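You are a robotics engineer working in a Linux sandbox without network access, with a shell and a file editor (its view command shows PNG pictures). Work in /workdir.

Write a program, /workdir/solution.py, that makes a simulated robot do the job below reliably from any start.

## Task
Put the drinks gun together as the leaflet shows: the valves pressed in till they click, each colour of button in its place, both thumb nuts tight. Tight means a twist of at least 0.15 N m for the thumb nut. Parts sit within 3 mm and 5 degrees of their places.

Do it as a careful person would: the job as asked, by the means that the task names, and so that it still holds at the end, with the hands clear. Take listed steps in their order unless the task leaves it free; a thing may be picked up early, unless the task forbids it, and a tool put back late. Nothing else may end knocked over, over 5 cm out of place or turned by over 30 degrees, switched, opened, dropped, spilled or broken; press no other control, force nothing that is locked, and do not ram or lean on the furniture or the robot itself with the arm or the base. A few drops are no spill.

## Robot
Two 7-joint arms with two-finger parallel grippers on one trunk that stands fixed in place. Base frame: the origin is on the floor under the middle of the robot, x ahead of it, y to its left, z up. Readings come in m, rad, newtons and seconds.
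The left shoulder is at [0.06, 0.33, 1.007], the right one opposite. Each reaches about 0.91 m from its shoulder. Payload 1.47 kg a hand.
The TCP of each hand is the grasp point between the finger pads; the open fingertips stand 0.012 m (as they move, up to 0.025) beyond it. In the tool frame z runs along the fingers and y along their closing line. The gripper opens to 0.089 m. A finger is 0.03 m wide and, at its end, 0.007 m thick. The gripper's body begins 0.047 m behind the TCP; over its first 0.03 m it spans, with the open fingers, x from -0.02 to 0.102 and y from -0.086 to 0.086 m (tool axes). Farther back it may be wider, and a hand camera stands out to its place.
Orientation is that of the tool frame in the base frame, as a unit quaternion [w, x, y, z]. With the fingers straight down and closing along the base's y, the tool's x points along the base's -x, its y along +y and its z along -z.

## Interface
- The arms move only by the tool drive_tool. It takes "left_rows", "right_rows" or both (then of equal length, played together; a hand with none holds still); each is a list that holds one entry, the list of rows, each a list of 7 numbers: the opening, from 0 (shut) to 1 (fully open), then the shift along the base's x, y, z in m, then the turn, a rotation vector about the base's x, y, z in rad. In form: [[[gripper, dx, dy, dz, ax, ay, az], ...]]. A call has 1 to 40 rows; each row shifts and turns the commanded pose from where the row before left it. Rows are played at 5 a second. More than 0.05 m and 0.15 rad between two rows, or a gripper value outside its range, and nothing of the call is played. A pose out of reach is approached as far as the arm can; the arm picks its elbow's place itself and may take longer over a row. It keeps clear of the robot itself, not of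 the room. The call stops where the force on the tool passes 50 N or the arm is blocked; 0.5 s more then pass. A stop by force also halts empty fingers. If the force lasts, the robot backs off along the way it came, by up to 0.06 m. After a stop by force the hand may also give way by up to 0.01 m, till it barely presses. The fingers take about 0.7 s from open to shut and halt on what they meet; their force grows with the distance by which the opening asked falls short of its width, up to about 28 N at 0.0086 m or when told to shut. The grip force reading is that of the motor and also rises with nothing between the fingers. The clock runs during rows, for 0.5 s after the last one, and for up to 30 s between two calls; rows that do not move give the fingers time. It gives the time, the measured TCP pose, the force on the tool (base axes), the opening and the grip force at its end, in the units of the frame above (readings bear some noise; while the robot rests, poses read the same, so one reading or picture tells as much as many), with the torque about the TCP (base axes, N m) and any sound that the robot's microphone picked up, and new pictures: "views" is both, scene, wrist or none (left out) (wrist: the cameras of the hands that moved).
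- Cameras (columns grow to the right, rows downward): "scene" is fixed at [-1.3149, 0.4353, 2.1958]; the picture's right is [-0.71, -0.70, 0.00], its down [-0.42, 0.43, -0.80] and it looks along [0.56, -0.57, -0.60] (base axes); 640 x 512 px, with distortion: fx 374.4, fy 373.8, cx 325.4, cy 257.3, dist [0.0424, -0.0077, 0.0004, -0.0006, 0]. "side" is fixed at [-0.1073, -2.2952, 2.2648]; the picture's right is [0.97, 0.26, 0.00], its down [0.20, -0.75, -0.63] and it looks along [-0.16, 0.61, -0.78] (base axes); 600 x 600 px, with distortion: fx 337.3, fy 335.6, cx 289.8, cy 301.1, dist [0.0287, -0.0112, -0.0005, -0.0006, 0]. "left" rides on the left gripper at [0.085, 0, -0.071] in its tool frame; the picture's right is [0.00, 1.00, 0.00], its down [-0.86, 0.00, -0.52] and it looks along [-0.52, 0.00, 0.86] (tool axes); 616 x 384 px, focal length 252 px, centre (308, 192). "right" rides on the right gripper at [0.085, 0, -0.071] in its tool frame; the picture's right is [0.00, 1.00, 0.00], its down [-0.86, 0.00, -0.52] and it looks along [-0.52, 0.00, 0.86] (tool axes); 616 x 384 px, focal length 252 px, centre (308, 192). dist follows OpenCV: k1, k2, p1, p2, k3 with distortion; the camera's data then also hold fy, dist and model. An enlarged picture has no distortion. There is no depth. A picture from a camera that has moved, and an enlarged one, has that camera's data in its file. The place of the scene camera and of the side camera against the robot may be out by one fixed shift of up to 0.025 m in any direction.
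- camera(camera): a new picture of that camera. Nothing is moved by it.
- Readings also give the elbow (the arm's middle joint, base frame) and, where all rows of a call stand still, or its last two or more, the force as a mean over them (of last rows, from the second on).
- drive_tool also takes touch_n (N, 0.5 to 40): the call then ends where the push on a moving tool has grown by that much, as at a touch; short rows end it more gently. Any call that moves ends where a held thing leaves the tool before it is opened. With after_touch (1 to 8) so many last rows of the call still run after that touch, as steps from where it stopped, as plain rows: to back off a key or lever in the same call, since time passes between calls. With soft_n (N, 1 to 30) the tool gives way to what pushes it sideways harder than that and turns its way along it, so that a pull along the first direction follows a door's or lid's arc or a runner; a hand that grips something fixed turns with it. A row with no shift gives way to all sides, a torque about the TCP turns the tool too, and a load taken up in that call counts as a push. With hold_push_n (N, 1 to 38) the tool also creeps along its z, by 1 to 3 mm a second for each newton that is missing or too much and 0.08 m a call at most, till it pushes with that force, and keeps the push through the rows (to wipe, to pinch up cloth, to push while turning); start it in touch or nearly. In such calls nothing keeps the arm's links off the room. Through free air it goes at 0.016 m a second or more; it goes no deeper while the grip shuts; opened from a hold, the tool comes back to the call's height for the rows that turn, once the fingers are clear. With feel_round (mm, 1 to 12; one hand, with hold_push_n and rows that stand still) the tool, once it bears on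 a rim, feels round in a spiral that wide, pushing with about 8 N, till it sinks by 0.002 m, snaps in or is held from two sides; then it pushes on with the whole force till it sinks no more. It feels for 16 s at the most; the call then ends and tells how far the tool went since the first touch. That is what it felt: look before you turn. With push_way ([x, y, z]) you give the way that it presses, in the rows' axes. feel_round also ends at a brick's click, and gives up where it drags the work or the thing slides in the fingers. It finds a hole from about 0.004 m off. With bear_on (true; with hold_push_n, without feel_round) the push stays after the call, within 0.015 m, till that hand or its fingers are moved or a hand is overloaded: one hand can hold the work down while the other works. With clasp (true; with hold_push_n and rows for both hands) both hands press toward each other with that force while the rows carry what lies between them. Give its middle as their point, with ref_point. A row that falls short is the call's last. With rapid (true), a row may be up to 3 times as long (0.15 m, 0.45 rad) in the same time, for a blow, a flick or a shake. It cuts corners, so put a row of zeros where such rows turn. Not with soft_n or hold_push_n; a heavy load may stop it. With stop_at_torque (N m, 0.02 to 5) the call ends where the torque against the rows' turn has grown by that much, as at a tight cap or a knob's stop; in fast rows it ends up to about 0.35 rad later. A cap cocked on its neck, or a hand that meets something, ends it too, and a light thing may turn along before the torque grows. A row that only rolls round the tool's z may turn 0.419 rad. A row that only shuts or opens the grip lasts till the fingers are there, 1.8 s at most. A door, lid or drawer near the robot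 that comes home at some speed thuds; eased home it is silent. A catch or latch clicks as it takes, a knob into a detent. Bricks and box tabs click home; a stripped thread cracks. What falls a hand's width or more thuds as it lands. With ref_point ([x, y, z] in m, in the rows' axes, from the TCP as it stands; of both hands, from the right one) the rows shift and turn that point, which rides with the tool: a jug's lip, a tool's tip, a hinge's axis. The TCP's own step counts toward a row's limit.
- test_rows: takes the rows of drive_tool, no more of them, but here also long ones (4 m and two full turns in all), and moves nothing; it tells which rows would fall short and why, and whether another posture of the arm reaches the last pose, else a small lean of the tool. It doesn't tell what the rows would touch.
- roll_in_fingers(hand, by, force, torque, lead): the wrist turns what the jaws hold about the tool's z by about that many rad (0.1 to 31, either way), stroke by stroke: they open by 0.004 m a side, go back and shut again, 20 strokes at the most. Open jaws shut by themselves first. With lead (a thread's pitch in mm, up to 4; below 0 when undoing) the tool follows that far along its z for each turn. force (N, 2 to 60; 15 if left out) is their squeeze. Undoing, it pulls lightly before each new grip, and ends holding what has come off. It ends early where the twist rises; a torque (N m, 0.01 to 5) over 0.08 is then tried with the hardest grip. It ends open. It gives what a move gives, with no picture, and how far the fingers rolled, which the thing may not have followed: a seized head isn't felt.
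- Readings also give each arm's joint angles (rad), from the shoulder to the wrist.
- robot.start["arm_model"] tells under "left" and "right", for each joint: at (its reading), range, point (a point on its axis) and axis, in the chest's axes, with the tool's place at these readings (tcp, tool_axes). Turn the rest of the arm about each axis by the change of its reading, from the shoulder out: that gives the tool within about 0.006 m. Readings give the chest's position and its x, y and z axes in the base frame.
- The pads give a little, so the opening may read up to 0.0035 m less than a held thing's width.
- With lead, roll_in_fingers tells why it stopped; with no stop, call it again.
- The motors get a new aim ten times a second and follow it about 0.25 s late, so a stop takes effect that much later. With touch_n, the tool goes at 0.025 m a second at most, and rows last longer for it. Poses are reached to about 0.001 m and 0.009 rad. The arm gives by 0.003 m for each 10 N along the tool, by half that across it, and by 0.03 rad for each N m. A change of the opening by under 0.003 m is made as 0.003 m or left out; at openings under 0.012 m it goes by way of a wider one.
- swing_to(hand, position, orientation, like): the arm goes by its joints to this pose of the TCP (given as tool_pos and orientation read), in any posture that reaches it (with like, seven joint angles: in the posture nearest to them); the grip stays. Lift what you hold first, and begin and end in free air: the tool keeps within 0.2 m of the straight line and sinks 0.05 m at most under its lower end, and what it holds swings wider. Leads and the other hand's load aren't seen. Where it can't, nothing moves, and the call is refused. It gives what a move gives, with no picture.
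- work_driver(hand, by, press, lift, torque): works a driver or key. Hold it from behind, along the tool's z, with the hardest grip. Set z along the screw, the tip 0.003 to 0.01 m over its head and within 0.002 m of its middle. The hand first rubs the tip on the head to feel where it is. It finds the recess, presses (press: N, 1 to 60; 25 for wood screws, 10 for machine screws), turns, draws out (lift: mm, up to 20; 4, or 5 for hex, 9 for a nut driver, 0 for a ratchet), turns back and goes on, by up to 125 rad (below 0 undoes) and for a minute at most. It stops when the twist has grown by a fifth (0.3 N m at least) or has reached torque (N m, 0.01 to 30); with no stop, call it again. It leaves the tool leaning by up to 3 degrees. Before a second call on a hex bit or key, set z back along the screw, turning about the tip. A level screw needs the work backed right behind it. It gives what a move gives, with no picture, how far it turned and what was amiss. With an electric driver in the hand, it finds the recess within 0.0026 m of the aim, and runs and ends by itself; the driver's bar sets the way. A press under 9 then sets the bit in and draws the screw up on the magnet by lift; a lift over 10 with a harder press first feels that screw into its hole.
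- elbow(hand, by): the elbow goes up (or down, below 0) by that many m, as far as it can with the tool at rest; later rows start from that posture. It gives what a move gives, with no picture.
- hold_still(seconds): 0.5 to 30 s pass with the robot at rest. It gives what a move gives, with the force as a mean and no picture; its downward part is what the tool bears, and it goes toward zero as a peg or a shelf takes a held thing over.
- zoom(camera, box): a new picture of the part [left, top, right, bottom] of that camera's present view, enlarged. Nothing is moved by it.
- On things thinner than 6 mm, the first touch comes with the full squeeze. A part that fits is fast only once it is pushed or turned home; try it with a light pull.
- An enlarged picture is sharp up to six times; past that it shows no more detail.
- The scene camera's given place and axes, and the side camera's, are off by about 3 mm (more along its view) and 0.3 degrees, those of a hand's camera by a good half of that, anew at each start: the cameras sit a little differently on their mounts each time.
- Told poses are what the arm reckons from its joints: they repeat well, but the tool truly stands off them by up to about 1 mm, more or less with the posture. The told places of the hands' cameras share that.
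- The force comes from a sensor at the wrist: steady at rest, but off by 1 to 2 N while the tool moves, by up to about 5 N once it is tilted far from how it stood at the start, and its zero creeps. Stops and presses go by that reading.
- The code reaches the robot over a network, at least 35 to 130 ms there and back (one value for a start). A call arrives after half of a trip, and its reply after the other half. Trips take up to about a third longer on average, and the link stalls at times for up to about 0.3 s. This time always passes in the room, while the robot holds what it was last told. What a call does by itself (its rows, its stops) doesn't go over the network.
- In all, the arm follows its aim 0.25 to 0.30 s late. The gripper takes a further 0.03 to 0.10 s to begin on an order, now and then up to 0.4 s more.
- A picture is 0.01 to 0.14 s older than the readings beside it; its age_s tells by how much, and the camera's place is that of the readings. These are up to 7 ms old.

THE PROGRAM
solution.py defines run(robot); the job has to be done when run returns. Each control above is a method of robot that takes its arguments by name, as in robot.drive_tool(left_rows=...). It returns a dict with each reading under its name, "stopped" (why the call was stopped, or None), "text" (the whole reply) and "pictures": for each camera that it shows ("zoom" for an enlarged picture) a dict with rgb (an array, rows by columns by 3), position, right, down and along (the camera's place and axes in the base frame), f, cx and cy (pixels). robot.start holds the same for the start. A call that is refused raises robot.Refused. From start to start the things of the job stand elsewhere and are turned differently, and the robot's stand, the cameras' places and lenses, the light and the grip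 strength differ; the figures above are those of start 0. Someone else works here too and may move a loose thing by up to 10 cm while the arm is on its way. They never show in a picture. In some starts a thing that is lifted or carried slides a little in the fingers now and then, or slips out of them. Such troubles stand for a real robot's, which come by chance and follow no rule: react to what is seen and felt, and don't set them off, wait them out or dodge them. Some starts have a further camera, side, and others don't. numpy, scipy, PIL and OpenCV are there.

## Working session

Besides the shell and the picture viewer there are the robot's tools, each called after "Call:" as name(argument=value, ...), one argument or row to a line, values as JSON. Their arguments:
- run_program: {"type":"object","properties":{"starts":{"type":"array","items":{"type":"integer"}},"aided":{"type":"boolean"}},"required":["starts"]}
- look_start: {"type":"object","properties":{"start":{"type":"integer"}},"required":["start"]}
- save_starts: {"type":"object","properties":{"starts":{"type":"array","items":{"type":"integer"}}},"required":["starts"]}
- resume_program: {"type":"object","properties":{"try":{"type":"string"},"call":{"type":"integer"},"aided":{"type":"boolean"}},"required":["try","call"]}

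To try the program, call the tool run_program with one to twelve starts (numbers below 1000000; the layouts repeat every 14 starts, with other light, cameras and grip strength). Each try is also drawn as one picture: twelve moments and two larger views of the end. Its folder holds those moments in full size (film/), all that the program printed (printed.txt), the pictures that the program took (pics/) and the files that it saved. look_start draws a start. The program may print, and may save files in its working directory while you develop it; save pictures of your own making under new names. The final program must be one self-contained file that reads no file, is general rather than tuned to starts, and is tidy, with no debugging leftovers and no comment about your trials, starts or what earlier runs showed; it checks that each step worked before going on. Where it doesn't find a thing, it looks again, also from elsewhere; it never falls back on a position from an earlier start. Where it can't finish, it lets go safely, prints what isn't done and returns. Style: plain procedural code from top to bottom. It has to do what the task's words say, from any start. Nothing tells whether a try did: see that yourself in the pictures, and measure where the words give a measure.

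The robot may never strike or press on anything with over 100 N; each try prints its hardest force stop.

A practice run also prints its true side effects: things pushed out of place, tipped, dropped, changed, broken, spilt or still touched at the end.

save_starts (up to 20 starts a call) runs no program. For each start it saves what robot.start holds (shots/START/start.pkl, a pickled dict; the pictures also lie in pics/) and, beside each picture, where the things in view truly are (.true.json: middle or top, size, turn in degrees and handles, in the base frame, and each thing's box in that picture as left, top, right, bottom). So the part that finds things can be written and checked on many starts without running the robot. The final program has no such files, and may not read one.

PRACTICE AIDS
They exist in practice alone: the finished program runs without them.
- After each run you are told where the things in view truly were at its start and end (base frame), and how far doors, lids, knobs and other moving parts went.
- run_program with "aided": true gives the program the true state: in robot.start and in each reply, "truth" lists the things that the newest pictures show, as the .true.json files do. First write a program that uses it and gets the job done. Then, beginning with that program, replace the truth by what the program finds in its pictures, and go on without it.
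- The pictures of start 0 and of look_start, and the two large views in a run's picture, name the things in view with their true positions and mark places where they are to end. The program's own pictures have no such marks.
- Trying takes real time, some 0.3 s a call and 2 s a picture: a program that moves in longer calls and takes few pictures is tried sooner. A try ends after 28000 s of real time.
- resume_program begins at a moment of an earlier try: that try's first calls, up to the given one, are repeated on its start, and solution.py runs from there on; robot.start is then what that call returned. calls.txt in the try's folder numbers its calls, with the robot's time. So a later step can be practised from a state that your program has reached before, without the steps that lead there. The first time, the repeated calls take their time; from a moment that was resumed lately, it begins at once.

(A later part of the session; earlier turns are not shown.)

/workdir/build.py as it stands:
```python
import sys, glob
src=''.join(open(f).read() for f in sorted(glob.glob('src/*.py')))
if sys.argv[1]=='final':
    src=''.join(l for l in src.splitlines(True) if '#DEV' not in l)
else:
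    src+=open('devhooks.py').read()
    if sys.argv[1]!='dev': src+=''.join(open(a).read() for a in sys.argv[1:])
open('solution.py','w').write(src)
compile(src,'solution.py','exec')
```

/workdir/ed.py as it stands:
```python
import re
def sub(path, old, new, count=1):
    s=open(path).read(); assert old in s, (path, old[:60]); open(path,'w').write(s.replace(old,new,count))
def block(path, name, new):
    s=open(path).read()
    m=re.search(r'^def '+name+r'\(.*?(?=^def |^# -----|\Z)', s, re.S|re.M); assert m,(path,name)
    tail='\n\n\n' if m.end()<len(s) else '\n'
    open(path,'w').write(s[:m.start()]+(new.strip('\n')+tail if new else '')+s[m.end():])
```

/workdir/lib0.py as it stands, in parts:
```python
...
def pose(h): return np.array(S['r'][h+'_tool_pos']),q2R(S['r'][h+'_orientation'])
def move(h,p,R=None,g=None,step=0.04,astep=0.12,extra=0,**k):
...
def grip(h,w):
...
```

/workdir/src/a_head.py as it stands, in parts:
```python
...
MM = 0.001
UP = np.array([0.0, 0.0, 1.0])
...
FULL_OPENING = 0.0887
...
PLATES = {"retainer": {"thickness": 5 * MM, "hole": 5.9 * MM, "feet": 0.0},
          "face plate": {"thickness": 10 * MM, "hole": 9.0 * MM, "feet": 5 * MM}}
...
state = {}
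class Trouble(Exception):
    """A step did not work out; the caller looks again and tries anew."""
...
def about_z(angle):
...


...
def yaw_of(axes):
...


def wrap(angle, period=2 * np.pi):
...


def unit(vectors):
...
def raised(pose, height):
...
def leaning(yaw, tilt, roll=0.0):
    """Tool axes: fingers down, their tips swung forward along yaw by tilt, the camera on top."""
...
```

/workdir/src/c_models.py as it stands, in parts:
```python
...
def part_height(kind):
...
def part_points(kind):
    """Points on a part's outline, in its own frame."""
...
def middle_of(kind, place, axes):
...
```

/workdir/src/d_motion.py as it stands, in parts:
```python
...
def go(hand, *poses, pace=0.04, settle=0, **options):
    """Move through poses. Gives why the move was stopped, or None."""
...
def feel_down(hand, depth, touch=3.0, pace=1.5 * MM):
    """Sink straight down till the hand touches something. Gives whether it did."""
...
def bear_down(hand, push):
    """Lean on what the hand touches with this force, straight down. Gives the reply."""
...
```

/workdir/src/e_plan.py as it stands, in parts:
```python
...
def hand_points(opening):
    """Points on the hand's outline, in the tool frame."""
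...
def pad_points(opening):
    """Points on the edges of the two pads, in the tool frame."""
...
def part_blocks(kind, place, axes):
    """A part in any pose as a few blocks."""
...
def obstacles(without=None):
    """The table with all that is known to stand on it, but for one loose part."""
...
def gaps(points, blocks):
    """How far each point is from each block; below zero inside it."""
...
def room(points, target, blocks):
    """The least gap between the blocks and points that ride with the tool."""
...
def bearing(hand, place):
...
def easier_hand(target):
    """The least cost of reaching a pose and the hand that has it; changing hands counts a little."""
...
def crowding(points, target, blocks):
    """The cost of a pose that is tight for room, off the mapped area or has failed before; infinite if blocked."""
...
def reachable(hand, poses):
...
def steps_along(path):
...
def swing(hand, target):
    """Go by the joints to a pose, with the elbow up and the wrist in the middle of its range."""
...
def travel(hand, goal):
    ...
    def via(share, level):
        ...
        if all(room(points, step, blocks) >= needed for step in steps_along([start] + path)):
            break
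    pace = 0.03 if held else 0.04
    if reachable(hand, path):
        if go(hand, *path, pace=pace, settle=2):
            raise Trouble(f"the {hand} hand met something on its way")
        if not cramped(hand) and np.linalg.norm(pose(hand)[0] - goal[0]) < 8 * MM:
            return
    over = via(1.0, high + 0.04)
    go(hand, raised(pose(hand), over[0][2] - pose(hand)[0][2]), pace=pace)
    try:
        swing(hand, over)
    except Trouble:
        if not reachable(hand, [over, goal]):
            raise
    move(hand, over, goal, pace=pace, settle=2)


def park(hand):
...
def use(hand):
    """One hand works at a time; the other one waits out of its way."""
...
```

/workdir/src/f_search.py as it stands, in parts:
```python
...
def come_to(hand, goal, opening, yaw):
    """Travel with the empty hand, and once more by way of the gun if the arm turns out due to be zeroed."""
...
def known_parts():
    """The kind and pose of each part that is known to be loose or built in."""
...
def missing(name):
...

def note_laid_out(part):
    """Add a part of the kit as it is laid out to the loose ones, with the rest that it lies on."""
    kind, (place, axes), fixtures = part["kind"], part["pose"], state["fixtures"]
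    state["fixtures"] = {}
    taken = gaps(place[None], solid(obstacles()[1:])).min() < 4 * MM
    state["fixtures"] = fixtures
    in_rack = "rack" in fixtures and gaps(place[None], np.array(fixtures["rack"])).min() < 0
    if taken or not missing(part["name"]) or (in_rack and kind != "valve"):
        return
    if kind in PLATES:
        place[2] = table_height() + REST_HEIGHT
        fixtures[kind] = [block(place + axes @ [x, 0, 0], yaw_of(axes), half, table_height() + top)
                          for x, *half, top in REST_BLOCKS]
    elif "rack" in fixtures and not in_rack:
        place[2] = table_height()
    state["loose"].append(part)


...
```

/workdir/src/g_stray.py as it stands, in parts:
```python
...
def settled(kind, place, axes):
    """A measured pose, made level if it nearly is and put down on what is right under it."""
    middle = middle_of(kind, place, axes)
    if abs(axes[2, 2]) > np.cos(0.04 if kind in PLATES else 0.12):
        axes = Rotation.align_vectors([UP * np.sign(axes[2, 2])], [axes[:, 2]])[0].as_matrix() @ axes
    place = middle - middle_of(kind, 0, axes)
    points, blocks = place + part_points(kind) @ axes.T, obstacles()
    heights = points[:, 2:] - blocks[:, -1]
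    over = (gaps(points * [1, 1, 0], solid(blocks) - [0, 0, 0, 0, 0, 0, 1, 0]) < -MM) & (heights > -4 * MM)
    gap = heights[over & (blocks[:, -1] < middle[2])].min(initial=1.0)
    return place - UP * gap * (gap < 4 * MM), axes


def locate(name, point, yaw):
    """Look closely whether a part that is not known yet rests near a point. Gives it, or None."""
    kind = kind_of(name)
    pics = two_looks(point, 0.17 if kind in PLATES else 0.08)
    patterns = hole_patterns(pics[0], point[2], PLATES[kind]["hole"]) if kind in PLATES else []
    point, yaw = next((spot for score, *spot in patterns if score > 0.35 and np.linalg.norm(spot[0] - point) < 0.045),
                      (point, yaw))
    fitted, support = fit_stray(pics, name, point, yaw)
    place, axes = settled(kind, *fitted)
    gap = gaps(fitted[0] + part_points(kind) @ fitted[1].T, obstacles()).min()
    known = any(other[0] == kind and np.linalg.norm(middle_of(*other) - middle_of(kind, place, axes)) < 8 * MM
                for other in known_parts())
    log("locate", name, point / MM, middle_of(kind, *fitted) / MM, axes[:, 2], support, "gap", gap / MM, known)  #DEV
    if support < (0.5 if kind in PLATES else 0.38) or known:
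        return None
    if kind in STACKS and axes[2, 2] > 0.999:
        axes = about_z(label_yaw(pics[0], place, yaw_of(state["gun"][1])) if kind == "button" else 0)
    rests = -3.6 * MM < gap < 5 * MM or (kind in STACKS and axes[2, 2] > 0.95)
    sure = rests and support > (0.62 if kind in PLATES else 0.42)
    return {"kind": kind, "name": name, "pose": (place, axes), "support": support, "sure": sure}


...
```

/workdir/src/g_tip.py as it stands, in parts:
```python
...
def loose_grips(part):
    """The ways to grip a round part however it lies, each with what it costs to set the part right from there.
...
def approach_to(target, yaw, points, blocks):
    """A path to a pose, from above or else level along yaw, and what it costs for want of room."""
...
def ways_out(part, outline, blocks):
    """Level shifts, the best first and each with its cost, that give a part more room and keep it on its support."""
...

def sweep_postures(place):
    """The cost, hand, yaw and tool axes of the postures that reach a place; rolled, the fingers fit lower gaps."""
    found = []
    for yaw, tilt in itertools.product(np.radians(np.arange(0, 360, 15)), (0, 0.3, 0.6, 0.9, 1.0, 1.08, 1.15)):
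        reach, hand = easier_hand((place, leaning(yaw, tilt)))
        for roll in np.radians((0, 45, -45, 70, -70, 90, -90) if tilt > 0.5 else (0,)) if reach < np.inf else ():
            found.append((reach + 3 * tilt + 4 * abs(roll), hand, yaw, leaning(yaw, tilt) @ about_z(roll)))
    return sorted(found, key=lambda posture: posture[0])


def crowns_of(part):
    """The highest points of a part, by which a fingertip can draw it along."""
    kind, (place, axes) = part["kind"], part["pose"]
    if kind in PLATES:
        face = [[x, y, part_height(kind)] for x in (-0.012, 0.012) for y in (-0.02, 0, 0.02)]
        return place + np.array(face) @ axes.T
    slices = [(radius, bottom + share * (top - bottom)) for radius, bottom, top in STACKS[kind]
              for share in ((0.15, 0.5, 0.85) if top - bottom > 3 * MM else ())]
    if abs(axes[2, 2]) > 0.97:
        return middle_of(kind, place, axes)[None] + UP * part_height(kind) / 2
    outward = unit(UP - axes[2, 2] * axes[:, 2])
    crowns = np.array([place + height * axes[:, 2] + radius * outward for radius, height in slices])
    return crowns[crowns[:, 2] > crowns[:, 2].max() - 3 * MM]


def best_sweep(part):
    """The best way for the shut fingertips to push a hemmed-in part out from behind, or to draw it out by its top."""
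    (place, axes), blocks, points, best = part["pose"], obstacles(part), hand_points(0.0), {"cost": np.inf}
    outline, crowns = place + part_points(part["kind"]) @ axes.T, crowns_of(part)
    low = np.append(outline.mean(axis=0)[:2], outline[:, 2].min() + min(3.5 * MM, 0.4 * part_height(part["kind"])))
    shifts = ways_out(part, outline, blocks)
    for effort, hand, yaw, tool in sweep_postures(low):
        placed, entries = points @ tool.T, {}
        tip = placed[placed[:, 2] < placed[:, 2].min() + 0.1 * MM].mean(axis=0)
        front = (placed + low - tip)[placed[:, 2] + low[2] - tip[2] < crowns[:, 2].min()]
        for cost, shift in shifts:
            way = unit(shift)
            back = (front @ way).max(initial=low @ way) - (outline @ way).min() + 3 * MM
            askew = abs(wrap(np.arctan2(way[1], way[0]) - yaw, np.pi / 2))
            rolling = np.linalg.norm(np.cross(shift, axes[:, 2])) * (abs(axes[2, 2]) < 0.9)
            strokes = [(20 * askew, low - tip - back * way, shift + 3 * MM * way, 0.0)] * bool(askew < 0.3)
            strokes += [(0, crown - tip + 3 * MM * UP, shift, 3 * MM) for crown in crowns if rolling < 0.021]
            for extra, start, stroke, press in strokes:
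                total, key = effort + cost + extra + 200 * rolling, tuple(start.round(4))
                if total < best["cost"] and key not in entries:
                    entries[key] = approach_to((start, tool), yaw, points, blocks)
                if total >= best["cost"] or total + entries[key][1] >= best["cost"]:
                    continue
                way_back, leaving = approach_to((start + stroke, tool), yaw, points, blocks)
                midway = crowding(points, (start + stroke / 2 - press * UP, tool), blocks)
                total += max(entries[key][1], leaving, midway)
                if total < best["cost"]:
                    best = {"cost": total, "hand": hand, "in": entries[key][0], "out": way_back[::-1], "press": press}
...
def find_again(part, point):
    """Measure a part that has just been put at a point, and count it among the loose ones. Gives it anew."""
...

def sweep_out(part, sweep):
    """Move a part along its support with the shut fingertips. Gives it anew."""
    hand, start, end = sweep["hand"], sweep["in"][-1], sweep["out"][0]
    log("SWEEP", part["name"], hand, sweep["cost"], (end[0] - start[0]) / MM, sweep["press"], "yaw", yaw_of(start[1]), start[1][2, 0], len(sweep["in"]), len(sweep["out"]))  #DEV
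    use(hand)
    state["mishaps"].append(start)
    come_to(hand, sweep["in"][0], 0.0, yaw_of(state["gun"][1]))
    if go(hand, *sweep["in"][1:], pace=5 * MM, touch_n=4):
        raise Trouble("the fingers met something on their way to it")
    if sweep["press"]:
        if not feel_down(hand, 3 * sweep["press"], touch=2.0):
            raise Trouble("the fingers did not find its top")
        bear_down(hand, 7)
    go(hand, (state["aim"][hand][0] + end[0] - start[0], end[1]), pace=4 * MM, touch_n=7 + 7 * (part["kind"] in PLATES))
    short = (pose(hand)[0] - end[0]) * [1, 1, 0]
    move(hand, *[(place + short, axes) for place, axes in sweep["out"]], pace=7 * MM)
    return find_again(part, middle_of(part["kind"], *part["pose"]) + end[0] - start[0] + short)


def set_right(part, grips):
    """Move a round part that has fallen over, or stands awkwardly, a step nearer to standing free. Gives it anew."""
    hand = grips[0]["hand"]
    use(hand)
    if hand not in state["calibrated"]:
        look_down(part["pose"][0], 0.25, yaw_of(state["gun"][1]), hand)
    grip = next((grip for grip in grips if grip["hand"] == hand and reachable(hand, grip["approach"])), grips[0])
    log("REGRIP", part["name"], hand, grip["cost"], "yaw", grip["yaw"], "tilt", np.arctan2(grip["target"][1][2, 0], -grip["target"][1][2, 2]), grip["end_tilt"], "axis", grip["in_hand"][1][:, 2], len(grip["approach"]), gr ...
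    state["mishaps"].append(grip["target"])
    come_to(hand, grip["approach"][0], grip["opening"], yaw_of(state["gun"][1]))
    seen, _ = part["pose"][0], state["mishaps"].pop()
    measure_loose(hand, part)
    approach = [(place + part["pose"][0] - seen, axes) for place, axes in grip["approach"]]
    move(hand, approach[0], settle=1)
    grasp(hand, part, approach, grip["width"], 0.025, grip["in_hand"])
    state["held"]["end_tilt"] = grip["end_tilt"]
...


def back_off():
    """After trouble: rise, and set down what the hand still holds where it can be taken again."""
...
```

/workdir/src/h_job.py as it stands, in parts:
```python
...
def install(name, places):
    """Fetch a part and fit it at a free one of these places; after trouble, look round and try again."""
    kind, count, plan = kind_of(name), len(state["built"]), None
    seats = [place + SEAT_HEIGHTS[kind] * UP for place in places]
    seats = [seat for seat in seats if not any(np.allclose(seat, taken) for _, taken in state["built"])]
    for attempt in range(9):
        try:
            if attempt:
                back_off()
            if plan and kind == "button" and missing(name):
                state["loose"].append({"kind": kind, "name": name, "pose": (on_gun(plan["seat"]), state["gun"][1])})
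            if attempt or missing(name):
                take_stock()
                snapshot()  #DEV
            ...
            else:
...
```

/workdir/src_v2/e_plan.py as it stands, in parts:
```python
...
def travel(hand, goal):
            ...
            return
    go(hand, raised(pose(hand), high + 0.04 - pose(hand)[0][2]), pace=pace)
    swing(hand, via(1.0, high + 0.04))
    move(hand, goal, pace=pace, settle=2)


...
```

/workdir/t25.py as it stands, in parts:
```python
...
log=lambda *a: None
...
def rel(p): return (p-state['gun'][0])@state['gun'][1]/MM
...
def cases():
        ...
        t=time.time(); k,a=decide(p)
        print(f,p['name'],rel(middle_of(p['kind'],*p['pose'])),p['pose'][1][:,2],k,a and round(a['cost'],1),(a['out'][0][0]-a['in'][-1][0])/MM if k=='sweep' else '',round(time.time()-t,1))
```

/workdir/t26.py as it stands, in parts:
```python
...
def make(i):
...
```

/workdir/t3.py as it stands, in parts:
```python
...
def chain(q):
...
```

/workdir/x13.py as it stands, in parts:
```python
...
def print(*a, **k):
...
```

```bash
cd /workdir && cat t26.py; sed -n '110,175p' src/a_head.py
```

```text
from t25 import *
import multiprocessing as mp
def make(i):
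    rng=np.random.default_rng(i)
    kind=('button','valve','nut')[i%3]
    load(f"runs/033_start{(47,43,50,44)[i//3%4]}/cp_b{ {'valve':3,'button':10,'nut':14}[kind]}.pkl")
    while True:
        x,y=rng.uniform(-175,80),rng.uniform(-52,52)
        level=table_height()+4.5*MM*(abs(y)<41 and -165<x<71)
        pose_=lying(kind,x,y,rng.uniform(0,2*np.pi),level)
        if gaps(pose_[0]+part_points(kind)@pose_[1].T,obstacles()).min()>-0.6*MM: break
    p={'kind':kind,'name':'blue button' if kind=='button' else kind,'pose':pose_}
    state['loose'].append(p); return p
def work(i):
    p=make(i); kind=p['kind']; c=rel(middle_of(kind,*p['pose'])); ax=p['pose'][1][:,2]; t=time.time(); hist=[]
    for step in range(5):
        k,a=decide(p); hist.append(k)
        if k!='sweep': break
        shift=a.get('shift',a['out'][0][0]-a['in'][-1][0]); state['mishaps'].append(a['in'][-1])
        place,axes=p['pose']; place=place+shift*[1,1,0]
        m=rel(middle_of(kind,place,axes))
        place[2]+=table_height()+4.5*MM*(abs(m[1])<43 and -167<m[0]<73)-(place+part_points(kind)@axes.T)[:,2].min()
        p['pose']=place,axes
    return i,kind,c,np.degrees(np.arctan2(ax[1],ax[0])),hist,time.time()-t
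if __name__=='__main__':
    ids=range(int(sys.argv[1])) if len(sys.argv)==2 else [int(a) for a in sys.argv[2:]]
    with mp.Pool(2) as pool: res=pool.map(work,ids,chunksize=1)
    bad=[r for r in res if r[4][-1]!='grip']
    for r in sorted(bad,key=lambda r:r[2][0]): print(r[0],r[1],np.round(r[2][:2]),round(r[3]),r[4],round(r[5],1))
    print('bad',len(bad),'of',len(res),'direct',sum(r[4]==['grip'] for r in res),'mean t',np.mean([r[5] for r in res]),'max',max(r[5] for r in res))
    print(*[r[0] for r in bad])
    return (angle + period / 2) % period - period / 2


def unit(vectors):
    return vectors / np.linalg.norm(vectors, axis=-1, keepdims=True)


def raised(pose, height):
    return pose[0] + height * UP, pose[1]


def on_gun(points):
    """Points of the gun's frame in the base frame."""
    return state["gun"][0] + np.asarray(points) @ state["gun"][1].T


def table_height():
    return state["gun"][0][2] - GUN_HEIGHT


def leaning(yaw, tilt, roll=0.0):
    """Tool axes: fingers down, their tips swung forward along yaw by tilt, the camera on top."""
    z = np.sin(tilt) * heading(yaw) - np.cos(tilt) * UP
    x = np.cos(tilt) * heading(yaw) + np.sin(tilt) * UP
    return turn(roll * heading(yaw)) @ np.column_stack([x, np.cross(z, x), z])
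```

```bash
cd /workdir && rm -rf src_v5a && cp -r src src_v5a && python3 - <<'E'
from ed import *
p='src/g_tip.py'
block(p,'sweep_postures','''
def sweep_postures(place, way):
    """The cost, hand, yaw, tool axes and opening of the postures for a stroke from a place along a way.

    Rolled on its side and open, the hand has one finger low, and that one reaches in under the gun.
    """
    upright = itertools.product(np.arange(4) * np.pi / 2, (0, 0.3, 0.6, 0.9, 1.15), [0])
    rolled = itertools.product((0, 0.3, -0.3), (0.7, 0.8, 0.88, 0.95), (np.pi / 2, -np.pi / 2))
    for askew, tilt, roll in itertools.chain(upright, rolled):
        yaw = np.arctan2(way[1], way[0]) + askew
        reach, hand = easier_hand((place, leaning(yaw, tilt)))
        wound = abs(roll - wrap(yaw - bearing(hand, place)))
        cost = reach + 3 * tilt + (4 + 12 * abs(askew) + wound) * bool(roll)
        yield cost, hand, yaw, leaning(yaw, tilt) @ about_z(roll), FULL_OPENING * bool(roll)
''')
block(p,'crowns_of','''
def crowns_of(part):
    """The highest points of a part, by which a fingertip can draw it along."""
    kind, (place, axes) = part["kind"], part["pose"]
    if kind in PLATES:
        face = [[x, y, part_height(kind)] for x in (-0.012, 0.012) for y in (-0.02, 0, 0.02)]
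        return place + np.array(face) @ axes.T
    crowns = np.array(part_blocks(kind, place, axes))[:, [0, 1, -1]]
    return crowns[crowns[:, 2] > crowns[:, 2].max() - 3 * MM]


def sweeps_for(part, blocks):
    """The ways for the fingertips to push a hemmed-in part out from behind, or to draw it out by its top."""
    (place, axes), crowns = part["pose"], crowns_of(part)
    outline = place + part_points(part["kind"]) @ axes.T
    low = np.append(outline.mean(axis=0)[:2], outline[:, 2].min() + min(4.5 * MM, 0.4 * part_height(part["kind"])))
    outlines = {opening: hand_points(opening) for opening in (0.0, FULL_OPENING)}
    for worth, shift in ways_out(part, outline, blocks):
        way, rolling = unit(shift), np.linalg.norm(np.cross(shift, axes[:, 2])) * (abs(axes[2, 2]) < 0.9)
        for effort, hand, yaw, tool, opening in sweep_postures(low + shift / 2, way):
            placed, cost = outlines[opening] @ tool.T, worth + effort + 200 * rolling
            tip = placed[placed[:, 2] < placed[:, 2].min() + 0.1 * MM].mean(axis=0)
            placed += low - tip
            front = (placed[placed[:, 2] < crowns[:, 2].min()] @ way).max(initial=low @ way)
            behind = low - tip - (front - (outline @ way).min() + 3 * MM) * way
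            strokes = [(cost + 400 * abs(aside), behind + aside * np.cross(UP, way), shift + 3 * MM * way, False)
                       for aside in ((0, 8 * MM, -8 * MM) if opening else (0,))]
            strokes += [(cost, crown - tip, shift, True) for crown in crowns if rolling < 0.015 and not opening]
            for cost, start, stroke, drawn in strokes:
                yield {"cost": cost, "hand": hand, "yaw": yaw, "opening": opening, "points": outlines[opening],
                       "start": (start, tool), "stroke": stroke, "drawn": drawn}
''')
block(p,'best_sweep','''
def best_sweep(part):
    """The best sweep for which there is room, with a way in and a way out."""
    blocks, best = obstacles(part), {"cost": np.inf}
    for sweep in sorted(sweeps_for(part, blocks), key=lambda sweep: sweep["cost"]):
        if sweep["cost"] >= best["cost"]:
            break
        start, points = sweep["start"], sweep["points"]
        end = start[0] + sweep["stroke"], start[1]
        if min(room(points[::4], step, blocks) for step in (start, end)) < 0:
            continue
        way_in, entering = approach_to(start, sweep["yaw"], points, blocks)
        way_back, leaving = approach_to(end, sweep["yaw"], points, blocks) if sweep["drawn"] else (way_in, entering)
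        if sweep["cost"] + max(entering, leaving) < best["cost"]:
            passing = max(crowding(points, step, blocks) for step in steps_along([start, end]))
            cost = sweep["cost"] + max(entering, leaving, passing)
            if cost < best["cost"]:
                best = dict(sweep, cost=cost, way_in=way_in, way_out=way_back[::-1])
    return best
''')
block(p,'sweep_out','''
def sweep_out(part, sweep):
    """Move a part along its support with the fingertips. Gives it anew."""
    hand, start, stroke, hover = sweep["hand"], sweep["start"], sweep["stroke"], 3 * MM * sweep["drawn"]
    log("SWEEP", part["name"], hand, sweep["cost"], stroke / MM, sweep["drawn"], "yaw", sweep["yaw"], start[1][2], sweep["opening"], len(sweep["way_in"]))  #DEV
    use(hand)
    state["mishaps"].append(start)
    come_to(hand, sweep["way_in"][0], sweep["opening"], yaw_of(state["gun"][1]))
    if go(hand, *[raised(step, hover) for step in sweep["way_in"][1:]], pace=5 * MM, touch_n=4):
        raise Trouble("the fingers met something on their way to it")
    if sweep["drawn"] and feel_down(hand, 3 * hover, touch=2.0):
        bear_down(hand, 7 if part["kind"] in PLATES else 5)
    go(hand, (state["aim"][hand][0] + stroke, start[1]), pace=4 * MM, touch_n=14 if part["kind"] in PLATES else 7)
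    done = (pose(hand)[0] - start[0]) * [1, 1, 0]
    offset = (done - stroke + hover * UP) * sweep["drawn"]
    move(hand, *[(place + offset, axes) for place, axes in sweep["way_out"]], pace=7 * MM)
    return find_again(part, middle_of(part["kind"], *part["pose"]) + done)
''')
sub('t26.py',"shift=a.get('shift',a['out'][0][0]-a['in'][-1][0]); state['mishaps'].append(a['in'][-1])","shift=a['stroke']-3*MM*unit(a['stroke'])*(not a['drawn']); state['mishaps'].append(a['start']); hist[-1]='draw' if a['drawn'] else 'roll' if a['opening'] else 'push'")
sub('t25.py',"(a['out'][0][0]-a['in'][-1][0])/MM if k=='sweep' else ''","(a['stroke']/MM,a['drawn'],a['opening'],a['hand'],a['start'][1]) if k=='sweep' else ''")
sub('t26.py',"    print(*[r[0] for r in bad])","    print(*[r[0] for r in bad])\n    import collections; print(collections.Counter(tuple(r[4]) for r in res))")
E
python3 t25.py
```

```text
61 blue button [-135.    -20.    -60.21] [-0.46 -0.88 -0.09] None None  28.5
```

```bash
cd /workdir && cat > t30.py <<'E'
from t26 import *
p=next(cases())[1] if sys.argv[1]=='61' else make(int(sys.argv[1]))
if len(sys.argv)>2: p['pose']=p['pose'][0]+np.array([float(sys.argv[2]),float(sys.argv[3]),0])*MM,p['pose'][1]
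place,axes=p['pose']; blocks=obstacles(p); outline=place+part_points(p['kind'])@axes.T
print(rel(middle_of(p['kind'],place,axes)),axes[:,2],'gap',gaps(outline,blocks).min()/MM)
t=time.time(); w=ways_out(p,outline,blocks); print(len(w),time.time()-t,[(round(c),np.round(s[:2]/MM).tolist()) for c,s in w])
t=time.time(); S=list(sweeps_for(p,blocks)); print(len(S),time.time()-t)
out=[]
for s in S:
    if s['opening'] and np.isfinite(s['cost']):
        r=[]
        for pl in (s['start'][0],s['start'][0]+s['stroke']/2,s['start'][0]+s['stroke']):
            g=gaps(pl+s['points']@s['start'][1].T,blocks); k=np.unravel_index(g.argmin(),g.shape); r.append((round(g.min()/MM,1),int(k[1]),np.round(s['points'][k[0]]/MM)))
        out.append((min(x[0] for x in r),s['hand'],np.round(s['stroke'][:2]/MM),round(np.degrees(s['yaw'])),s['start'][1][2,2].round(2),*r))
for o in sorted(out,key=lambda o:-o[0])[:12]: print(*o)
E
python3 t30.py 61 3 4; grep -n -A4 "^def fingertip" src/*.py
```

```text
[-131.99  -16.01  -60.21] [-0.46 -0.88 -0.09] gap 0.0
61 0.4514751434326172 [(22, [-12.0, -43.0]), (22, [-0.0, -45.0]), (23, [-23.0, -39.0]), (23, [-30.0, -52.0]), (23, [-16.0, -58.0]), (23, [-0.0, -60.0]), (23, [16.0, -58.0]), (23, [-8.0, -29.0]), (24, [12.0, -43.0]), (24, [-21.0, -77.0]), (24, [-0.0, -80.0]), (24, [21.0, -77.0]), (24, [-0.0, -30.0]), (25, [-15.0, -26.0]), (25, [-40.0, -69.0]), (25, [0.0, 60.0]), (25, [-5.0, -19.0]), (25, [30.0, -52.0]), (25, [-42.0, -42.0]), (25, [8.0, -29.0]), (26, [-0.0, -20.0]), (26, [21.0, 77.0]), (26, [40.0, -69.0]), (26, [42.0, -42.0]), (26, [0.0, 80.0]), (26, [57.0, -57.0]), (26, [5.0, -19.0]), (27, [-10.0, -17.0]), (27, [39.0, -23.0]), (27, [23.0, -39.0]), (27, [0.0, 45.0]), (27, [69.0, -40.0]), (27, [52.0, -30.0]), (28, [-0.0, -12.0]), (28, [10.0, -17.0]),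 (28, [-3.0, -12.0]), (28, [40.0, 69.0]), (28, [3.0, -12.0]), (28, [32.0, -32.0]), (28, [-6.0, -10.0]), (28, [14.0, -14.0]), (28, [16.0, 58.0]), (28, [6.0, -10.0]), (29, [42.0, 42.0]), (29, [26.0, -15.0]), (29, [57.0, 57.0]), (29, [8.0, -8.0]), (29, [21.0, -21.0]), (29, [15.0, -26.0]), (30, [17.0, -10.0]), (30, [10.0, -6.0]), (30, [30.0, 52.0]), (31, [12.0, 43.0]), (31, [0.0, 30.0]), (32, [19.0, -5.0]), (32, [32.0, 32.0]), (32, [43.0, -12.0]), (32, [8.0, 29.0]), (33, [23.0, 39.0]), (33, [29.0, -8.0]), (33, [52.0, 30.0])]
6692 1.1928117275238037
2.0 right [ 9. 32.] 92 -0.64 (np.float64(3.5), 18, array([15., 52., 12.])) (np.float64(2.0), 18, array([15., 54.,  9.])) (np.float64(2.9), 33, array([102.,   0., -47.]))
2.0 right [ 9. 32.] 92 -0.64 (np.float64(3.5), 18, array([-15., -52.,  12.])) (np.float64(2.0), 18, array([-15., -54.,   9.])) (np.float64(3.2), 9, array([-22., -18., -33.]))
1.8 right [ 9. 32.] 92 -0.58 (np.float64(3.2), 18, array([15., 52., 12.])) (np.float64(1.8), 18, array([15., 57.,  5.])) (np.float64(4.4), 15, array([-15.,  54.,   9.]))
1.8 right [ 9. 32.] 92 -0.58 (np.float64(3.2), 18, array([-15., -52.,  12.])) (np.float64(1.8), 18, array([-15., -57.,   5.])) (np.float64(4.4), 15, array([-15., -54.,   9.]))
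1.5 right [ 0. 33.] 90 -0.58 (np.float64(1.5), 18, array([ 9., 52., 12.])) (np.float64(2.3), 18, array([15., 57.,  5.])) (np.float64(1.5), 9, array([-22.,  18., -33.]))
1.5 right [ 0. 33.] 90 -0.58 (np.float64(1.5), 18, array([-15., -52.,  12.])) (np.float64(2.3), 18, array([-15., -57.,   5.])) (np.float64(1.5), 9, array([ 22., -18., -33.]))
-0.7 right [ 9. 32.] 92 -0.64 (np.float64(4.5), 15, array([-15., -52.,  12.])) (np.float64(-0.7), 14, array([ 12., -44.,  12.])) (np.float64(-0.6), 14, array([ 15., -44.,  12.]))
-0.7 right [ 9. 32.] 92 -0.58 (np.float64(4.4), 15, array([15., 54.,  9.])) (np.float64(-0.7), 14, array([-12.,  44.,  12.])) (np.float64(-0.6), 14, array([-15.,  44.,  12.]))
-0.7 right [ 9. 32.] 92 -0.58 (np.float64(4.4), 15, array([-15., -54.,   9.])) (np.float64(-0.7), 14, array([ 12., -44.,  12.])) (np.float64(-0.6), 14, array([ 15., -44.,  12.]))
-0.8 right [ 9. 32.] 92 -0.7 (np.float64(3.9), 18, array([15., 52., 12.])) (np.float64(2.1), 18, array([15., 54.,  9.])) (np.float64(-0.8), 9, array([ 22.,  18., -33.]))
-0.8 right [ 9. 32.] 92 -0.7 (np.float64(3.9), 18, array([-15., -52.,  12.])) (np.float64(2.1), 18, array([-15., -54.,   9.])) (np.float64(-0.8), 9, array([-22., -18., -33.]))
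-1.5 right [ 0. 33.] 73 -0.58 (np.float64(4.4), 15, array([-15.,  54.,   9.])) (np.float64(1.4), 18, array([15., 54.,  9.])) (np.float64(-1.5), 9, array([-22.,  18., -33.]))
src/c_models.py:91:def fingertip(opening):
src/c_models.py-92-    """How far the fingertips stand beyond the TCP: the fingers swing on 55 mm links."""
src/c_models.py-93-    return np.sqrt(0.055 ** 2 - (opening / 2 - 0.0089) ** 2) - 0.030
src/c_models.py-94-
src/c_models.py-95-
```

```bash
cd /workdir && python3 - <<'E'
from ed import *
sub('src/g_tip.py','min(4.5 * MM, 0.4 * part_height','min(5 * MM, 0.4 * part_height')
E
time OMP_NUM_THREADS=1 timeout 570 python3 t26.py 48
```

```text
12 button [-129.  -16.] 83 [None] 30.4
36 button [-129.  -11.] -38 [None] 33.6
44 nut [-123.  -21.] -8 [None] 34.3
30 button [-115.   -7.] 33 [None] 41.4
33 button [-110.    9.] 129 ['roll', None] 71.2
20 nut [-104.   -4.] 44 ['roll', None] 123.4
39 button [-97.   8.] -75 [None] 31.3
32 nut [-93.  19.] -10 [None] 33.7
24 button [-91. -10.] -153 [None] 46.8
35 nut [-89.  -4.] -23 ['roll', None] 63.6
16 valve [-86.  13.] 8 [None] 20.0
17 nut [-81. -30.] 139 [None] 45.1
45 button [-29.   3.] -85 [None] 12.5
10 valve [-28.  26.] -62 [None] 7.9
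19 valve [-17.  -7.] 159 [None] 10.6
38 nut [-16.  14.] 70 [None] 13.1
26 nut [-13. -34.] -160 [None] 14.0
0 button [-13. -24.] 15 [None] 11.2
22 valve [-8. -4.] -5 [None] 8.0
23 nut [ 2. 15.] 46 [None] 16.6
3 button [  3. -22.] 1 [None] 9.3
27 button [  3. -19.] 44 [None] 8.6
37 valve [ 5. 17.] 25 [None] 5.3
40 valve [ 11. -40.] 39 ['draw', None] 8.7
47 nut [14. 26.] 168 [None] 13.1
42 button [19. 30.] 46 [None] 7.4
14 nut [19. 22.] 168 [None] 10.0
9 button [23. 22.] -30 [None] 8.4
4 valve [ 29. -34.] -46 [None] 3.9
5 nut [30. 32.] -174 [None] 9.4
41 nut [36. 36.] 126 [None] 9.5
bad 31 of 48 direct 12 mean t 23.246154084801674 max 123.39323496818542
0 3 4 5 9 10 12 14 16 17 19 20 22 23 24 26 27 30 32 33 35 36 37 38 39 40 41 42 44 45 47
Counter({(None,): 27, ('grip',): 12, ('draw', 'grip'): 3, ('roll', None): 3, ('draw', 'draw', 'draw', 'grip'): 1, ('draw', 'draw', 'grip'): 1, ('draw', None): 1})
real	9m24.455s
user	15m34.550s
sys	2m51.990s
```

```bash
cd /workdir && cat > t31.py <<'E'
from t26 import *
for a in sys.argv[1:]:
    p=next(cases())[1] if a=='61' else make(int(a))
    place,axes=p['pose']; blocks=obstacles(p)
    print('==',a,p['kind'],rel(middle_of(p['kind'],place,axes)),axes[:,2])
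    out=[]
    for g in loose_grips(p):
        if not np.isfinite(g['cost']): continue
        if g['target'][1][2,2]<-0.6: continue
        pts=np.vstack([hand_points(g['width']+8*MM)]+[pad_points(s*g['width']) for s in (0,.5,1)])
        G=gaps(g['target'][0]+pts@g['target'][1].T,blocks); k=np.unravel_index(G.argmin(),G.shape)
        out.append((round(G.min()/MM,1),g['hand'],round(g['cost']),round(np.degrees(g['yaw'])%360),round(np.arccos(-g['target'][1][2,2]),2),'blk',int(k[1]),np.round(rel(np.append(blocks[k[1]][:2],blocks[k[1]][-1]))),np.round(pts[k[0]]/MM)))
    print(len(out))
    for o in sorted(out,key=lambda o:-o[0])[:4]: print(*o)
E
OMP_NUM_THREADS=1 python3 t31.py 30 39 24 16 32 33 36 12
```

```text
== 30 button [-114.87   -7.37  -60.21] [ 0.83  0.55 -0.09]
473
-2.1 right 27 93 1.1 blk 9 [-118.   -0.   -2.] [15. 15. -2.]
-2.5 right 25 81 1.1 blk 14 [-150.    0.  -28.] [ 15. -30.   6.]
-2.6 right 28 93 1.2 blk 13 [-54.  -0. -14.] [ 17.  52. -22.]
-2.9 right 25 81 1.1 blk 14 [-150.    0.  -28.] [-15. -29.  10.]
== 39 button [-96.87   8.24 -60.21] [ 0.26 -0.96 -0.09]
461
-0.1 left 18 285 1.1 blk 9 [-118.    0.   -2.] [15. 21. -2.]
-0.7 left 23 273 1.2 blk 13 [-54.   0. -14.] [ 15. -31.  -6.]
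-0.7 left 23 273 1.2 blk 13 [-54.   0. -14.] [ 15. -31.  -6.]
-0.7 left 23 273 1.2 blk 13 [-54.   0. -14.] [ 15. -31.  -6.]
== 24 button [-90.78  -9.86 -60.21] [-0.89 -0.45 -0.09]
400
-4.4 right 25 63 1.2 blk 13 [-54.  -0. -14.] [15. 28. 18.]
-4.4 right 25 63 1.2 blk 13 [-54.  -0. -14.] [15. 28. 18.]
-4.4 right 26 63 1.2 blk 13 [-54.  -0. -14.] [15. 28. 18.]
-4.5 right 27 63 1.1 blk 13 [-54.  -0. -14.] [15. 28. 18.]
== 16 valve [-86.24  12.64 -62.  ] [0.99 0.14 0.  ]
209
-9.6 right 18 20 1.1 blk 9 [-118.   -0.   -2.] [ 10.   0. -47.]
-9.6 right 18 20 1.1 blk 9 [-118.   -0.   -2.] [ 10.   0. -47.]
-9.7 right 19 20 0.95 blk 9 [-118.   -0.   -2.] [ 17.  11. -18.]
-9.7 right 18 20 1.1 blk 9 [-118.   -0.   -2.] [ 17. -11. -34.]
== 32 nut [-92.65  19.41 -58.45] [ 0.9  -0.16  0.4 ]
561
-3.7 left 28 302 1.2 blk 1 [-148.  176.  -62.] [-56. -18. -80.]
-4.1 left 28 302 1.1 blk 13 [-54.  -0. -14.] [ 15. -28.  21.]
-4.1 left 28 302 1.1 blk 13 [-54.  -0. -14.] [ 15. -28.  21.]
-4.1 left 28 302 1.1 blk 13 [-54.  -0. -14.] [ 15. -28.  21.]
== 33 button [-110.17    9.23  -60.21] [-0.63  0.77 -0.09]
451
1.2 left 28 273 1.1 blk 13 [-54.  -0. -14.] [ 15. -43. -14.]
0.4 left 26 273 1.2 blk 13 [-54.  -0. -14.] [ 15. -43. -14.]
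0.4 left 26 273 1.2 blk 13 [-54.  -0. -14.] [ 15. -43. -14.]
0.3 left 25 273 1.1 blk 13 [-54.  -0. -14.] [ 15. -43. -14.]
== 36 button [-128.94  -10.58  -60.21] [ 0.78 -0.61 -0.09]
460
-6.2 right 21 58 1.1 blk 14 [-150.    0.  -28.] [-15. -19.  14.]
-6.2 left 28 274 1.2 blk 14 [-150.    0.  -28.] [-15.  21.  22.]
-6.2 left 28 274 1.2 blk 14 [-150.    0.  -28.] [-15.  21.  22.]
-6.4 right 21 58 1.2 blk 14 [-150.    0.  -28.] [-15. -19.  14.]
== 12 button [-129.28  -15.61  -60.21] [ 0.12  0.99 -0.09]
461
-5.7 right 20 71 1.2 blk 14 [-150.    0.  -28.] [-15. -23.  22.]
-5.8 right 18 71 1.1 blk 14 [-150.    0.  -28.] [ 15. -26.  14.]
-5.8 right 18 71 1.2 blk 14 [-150.    0.  -28.] [ 15. -26.  18.]
-5.8 right 17 71 1.2 blk 14 [-150.    0.  -28.] [ 15. -26.  18.]
```

```bash
cd /workdir && rm -rf src_v5b && cp -r src src_v5b && rm -rf src && cp -r src_v4 src && python3 - <<'E'
from ed import *
sub('src/e_plan.py','''    go(hand, raised(pose(hand), high + 0.04 - pose(hand)[0][2]), pace=pace)
    swing(hand, via(1.0, high + 0.04))
    move(hand, goal, pace=pace, settle=2)
''','''    over = via(1.0, high + 0.04)
    go(hand, raised(pose(hand), over[0][2] - pose(hand)[0][2]), pace=pace)
    try:
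        swing(hand, over)
    except Trouble:
        if not reachable(hand, [over, goal]):
            raise
        move(hand, over, pace=pace)
    move(hand, goal, pace=pace, settle=2)
''')
sub('src/g_tip.py','''    if sweep["press"]:
        feel_down(hand, 2 * sweep["press"], touch=2.0)
    if sweep["press"] and part["kind"] in PLATES:
        bear_down(hand, 7)
''','''    if sweep["press"]:
        feel_down(hand, 2 * sweep["press"], touch=2.0)
        bear_down(hand, 7 if part["kind"] in PLATES else 5)
''')
sub('src/g_tip.py','''    come_to(hand, grip["approach"][0], grip["opening"], yaw_of(state["gun"][1]))
    seen = part["pose"][0]
''','''    state["mishaps"].append(grip["target"])
    come_to(hand, grip["approach"][0], grip["opening"], yaw_of(state["gun"][1]))
    state["mishaps"].pop()
    seen = part["pose"][0]
''')
sub('src/f_search.py','''def note_laid_out(part):''','''def in_rack(point):
    return "rack" in state["fixtures"] and gaps(point[None], np.array(state["fixtures"]["rack"])).min() < 0


def note_laid_out(part):''')
sub('src/f_search.py','''    in_rack = "rack" in fixtures and gaps(place[None], np.array(fixtures["rack"])).min() < 0
    if taken or not missing(part["name"]) or (in_rack and kind != "valve"):''','''    if taken or not missing(part["name"]) or (in_rack(place) and kind != "valve"):''')
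sub('src/f_search.py','''elif "rack" in fixtures and not in_rack:''','''elif "rack" in fixtures and not in_rack(place):''')
sub('src/g_stray.py','''    known = any(other[0] == kind and np.linalg.norm(middle_of(*other) - middle_of(kind, place, axes)) < 8 * MM
                for other in known_parts())
''','''    middle = middle_of(kind, place, axes)
    known = any(other[0] == kind and np.linalg.norm(middle_of(*other) - middle) < 8 * MM for other in known_parts())
''')
sub('src/g_stray.py','''else 0.38) or known:''','''else 0.38) or known or (kind == "button" and in_rack(middle)):''')
sub('src/h_job.py','''            if attempt:
                back_off()
''','''            if attempt:
                back_off()
            if attempt and attempt % 3 == 0:
                state["loose"] = [part for part in state["loose"] if part["name"] != name or "sure" not in part]
''')
sub('src/h_job.py','''    """Fetch a part and fit it at a free one of these places; after trouble, look round and try again."""
''','''    """Fetch a part and fit it at a free one of these places; after trouble, look round and try again.

    If the trouble lasts, a part that has strayed is searched for anew, for it may have been mistaken.
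    """
''')
E
diff -r src src_v4 | grep -c '^[<>]'; awk 'length>120 && !/#DEV/' src/*.py; python3 build.py dev; du -sh runs; df -h /workdir | tail -1
```

```text
37
2.3G	runs
/dev/vda        252G  3.9G   78G   5% /
```

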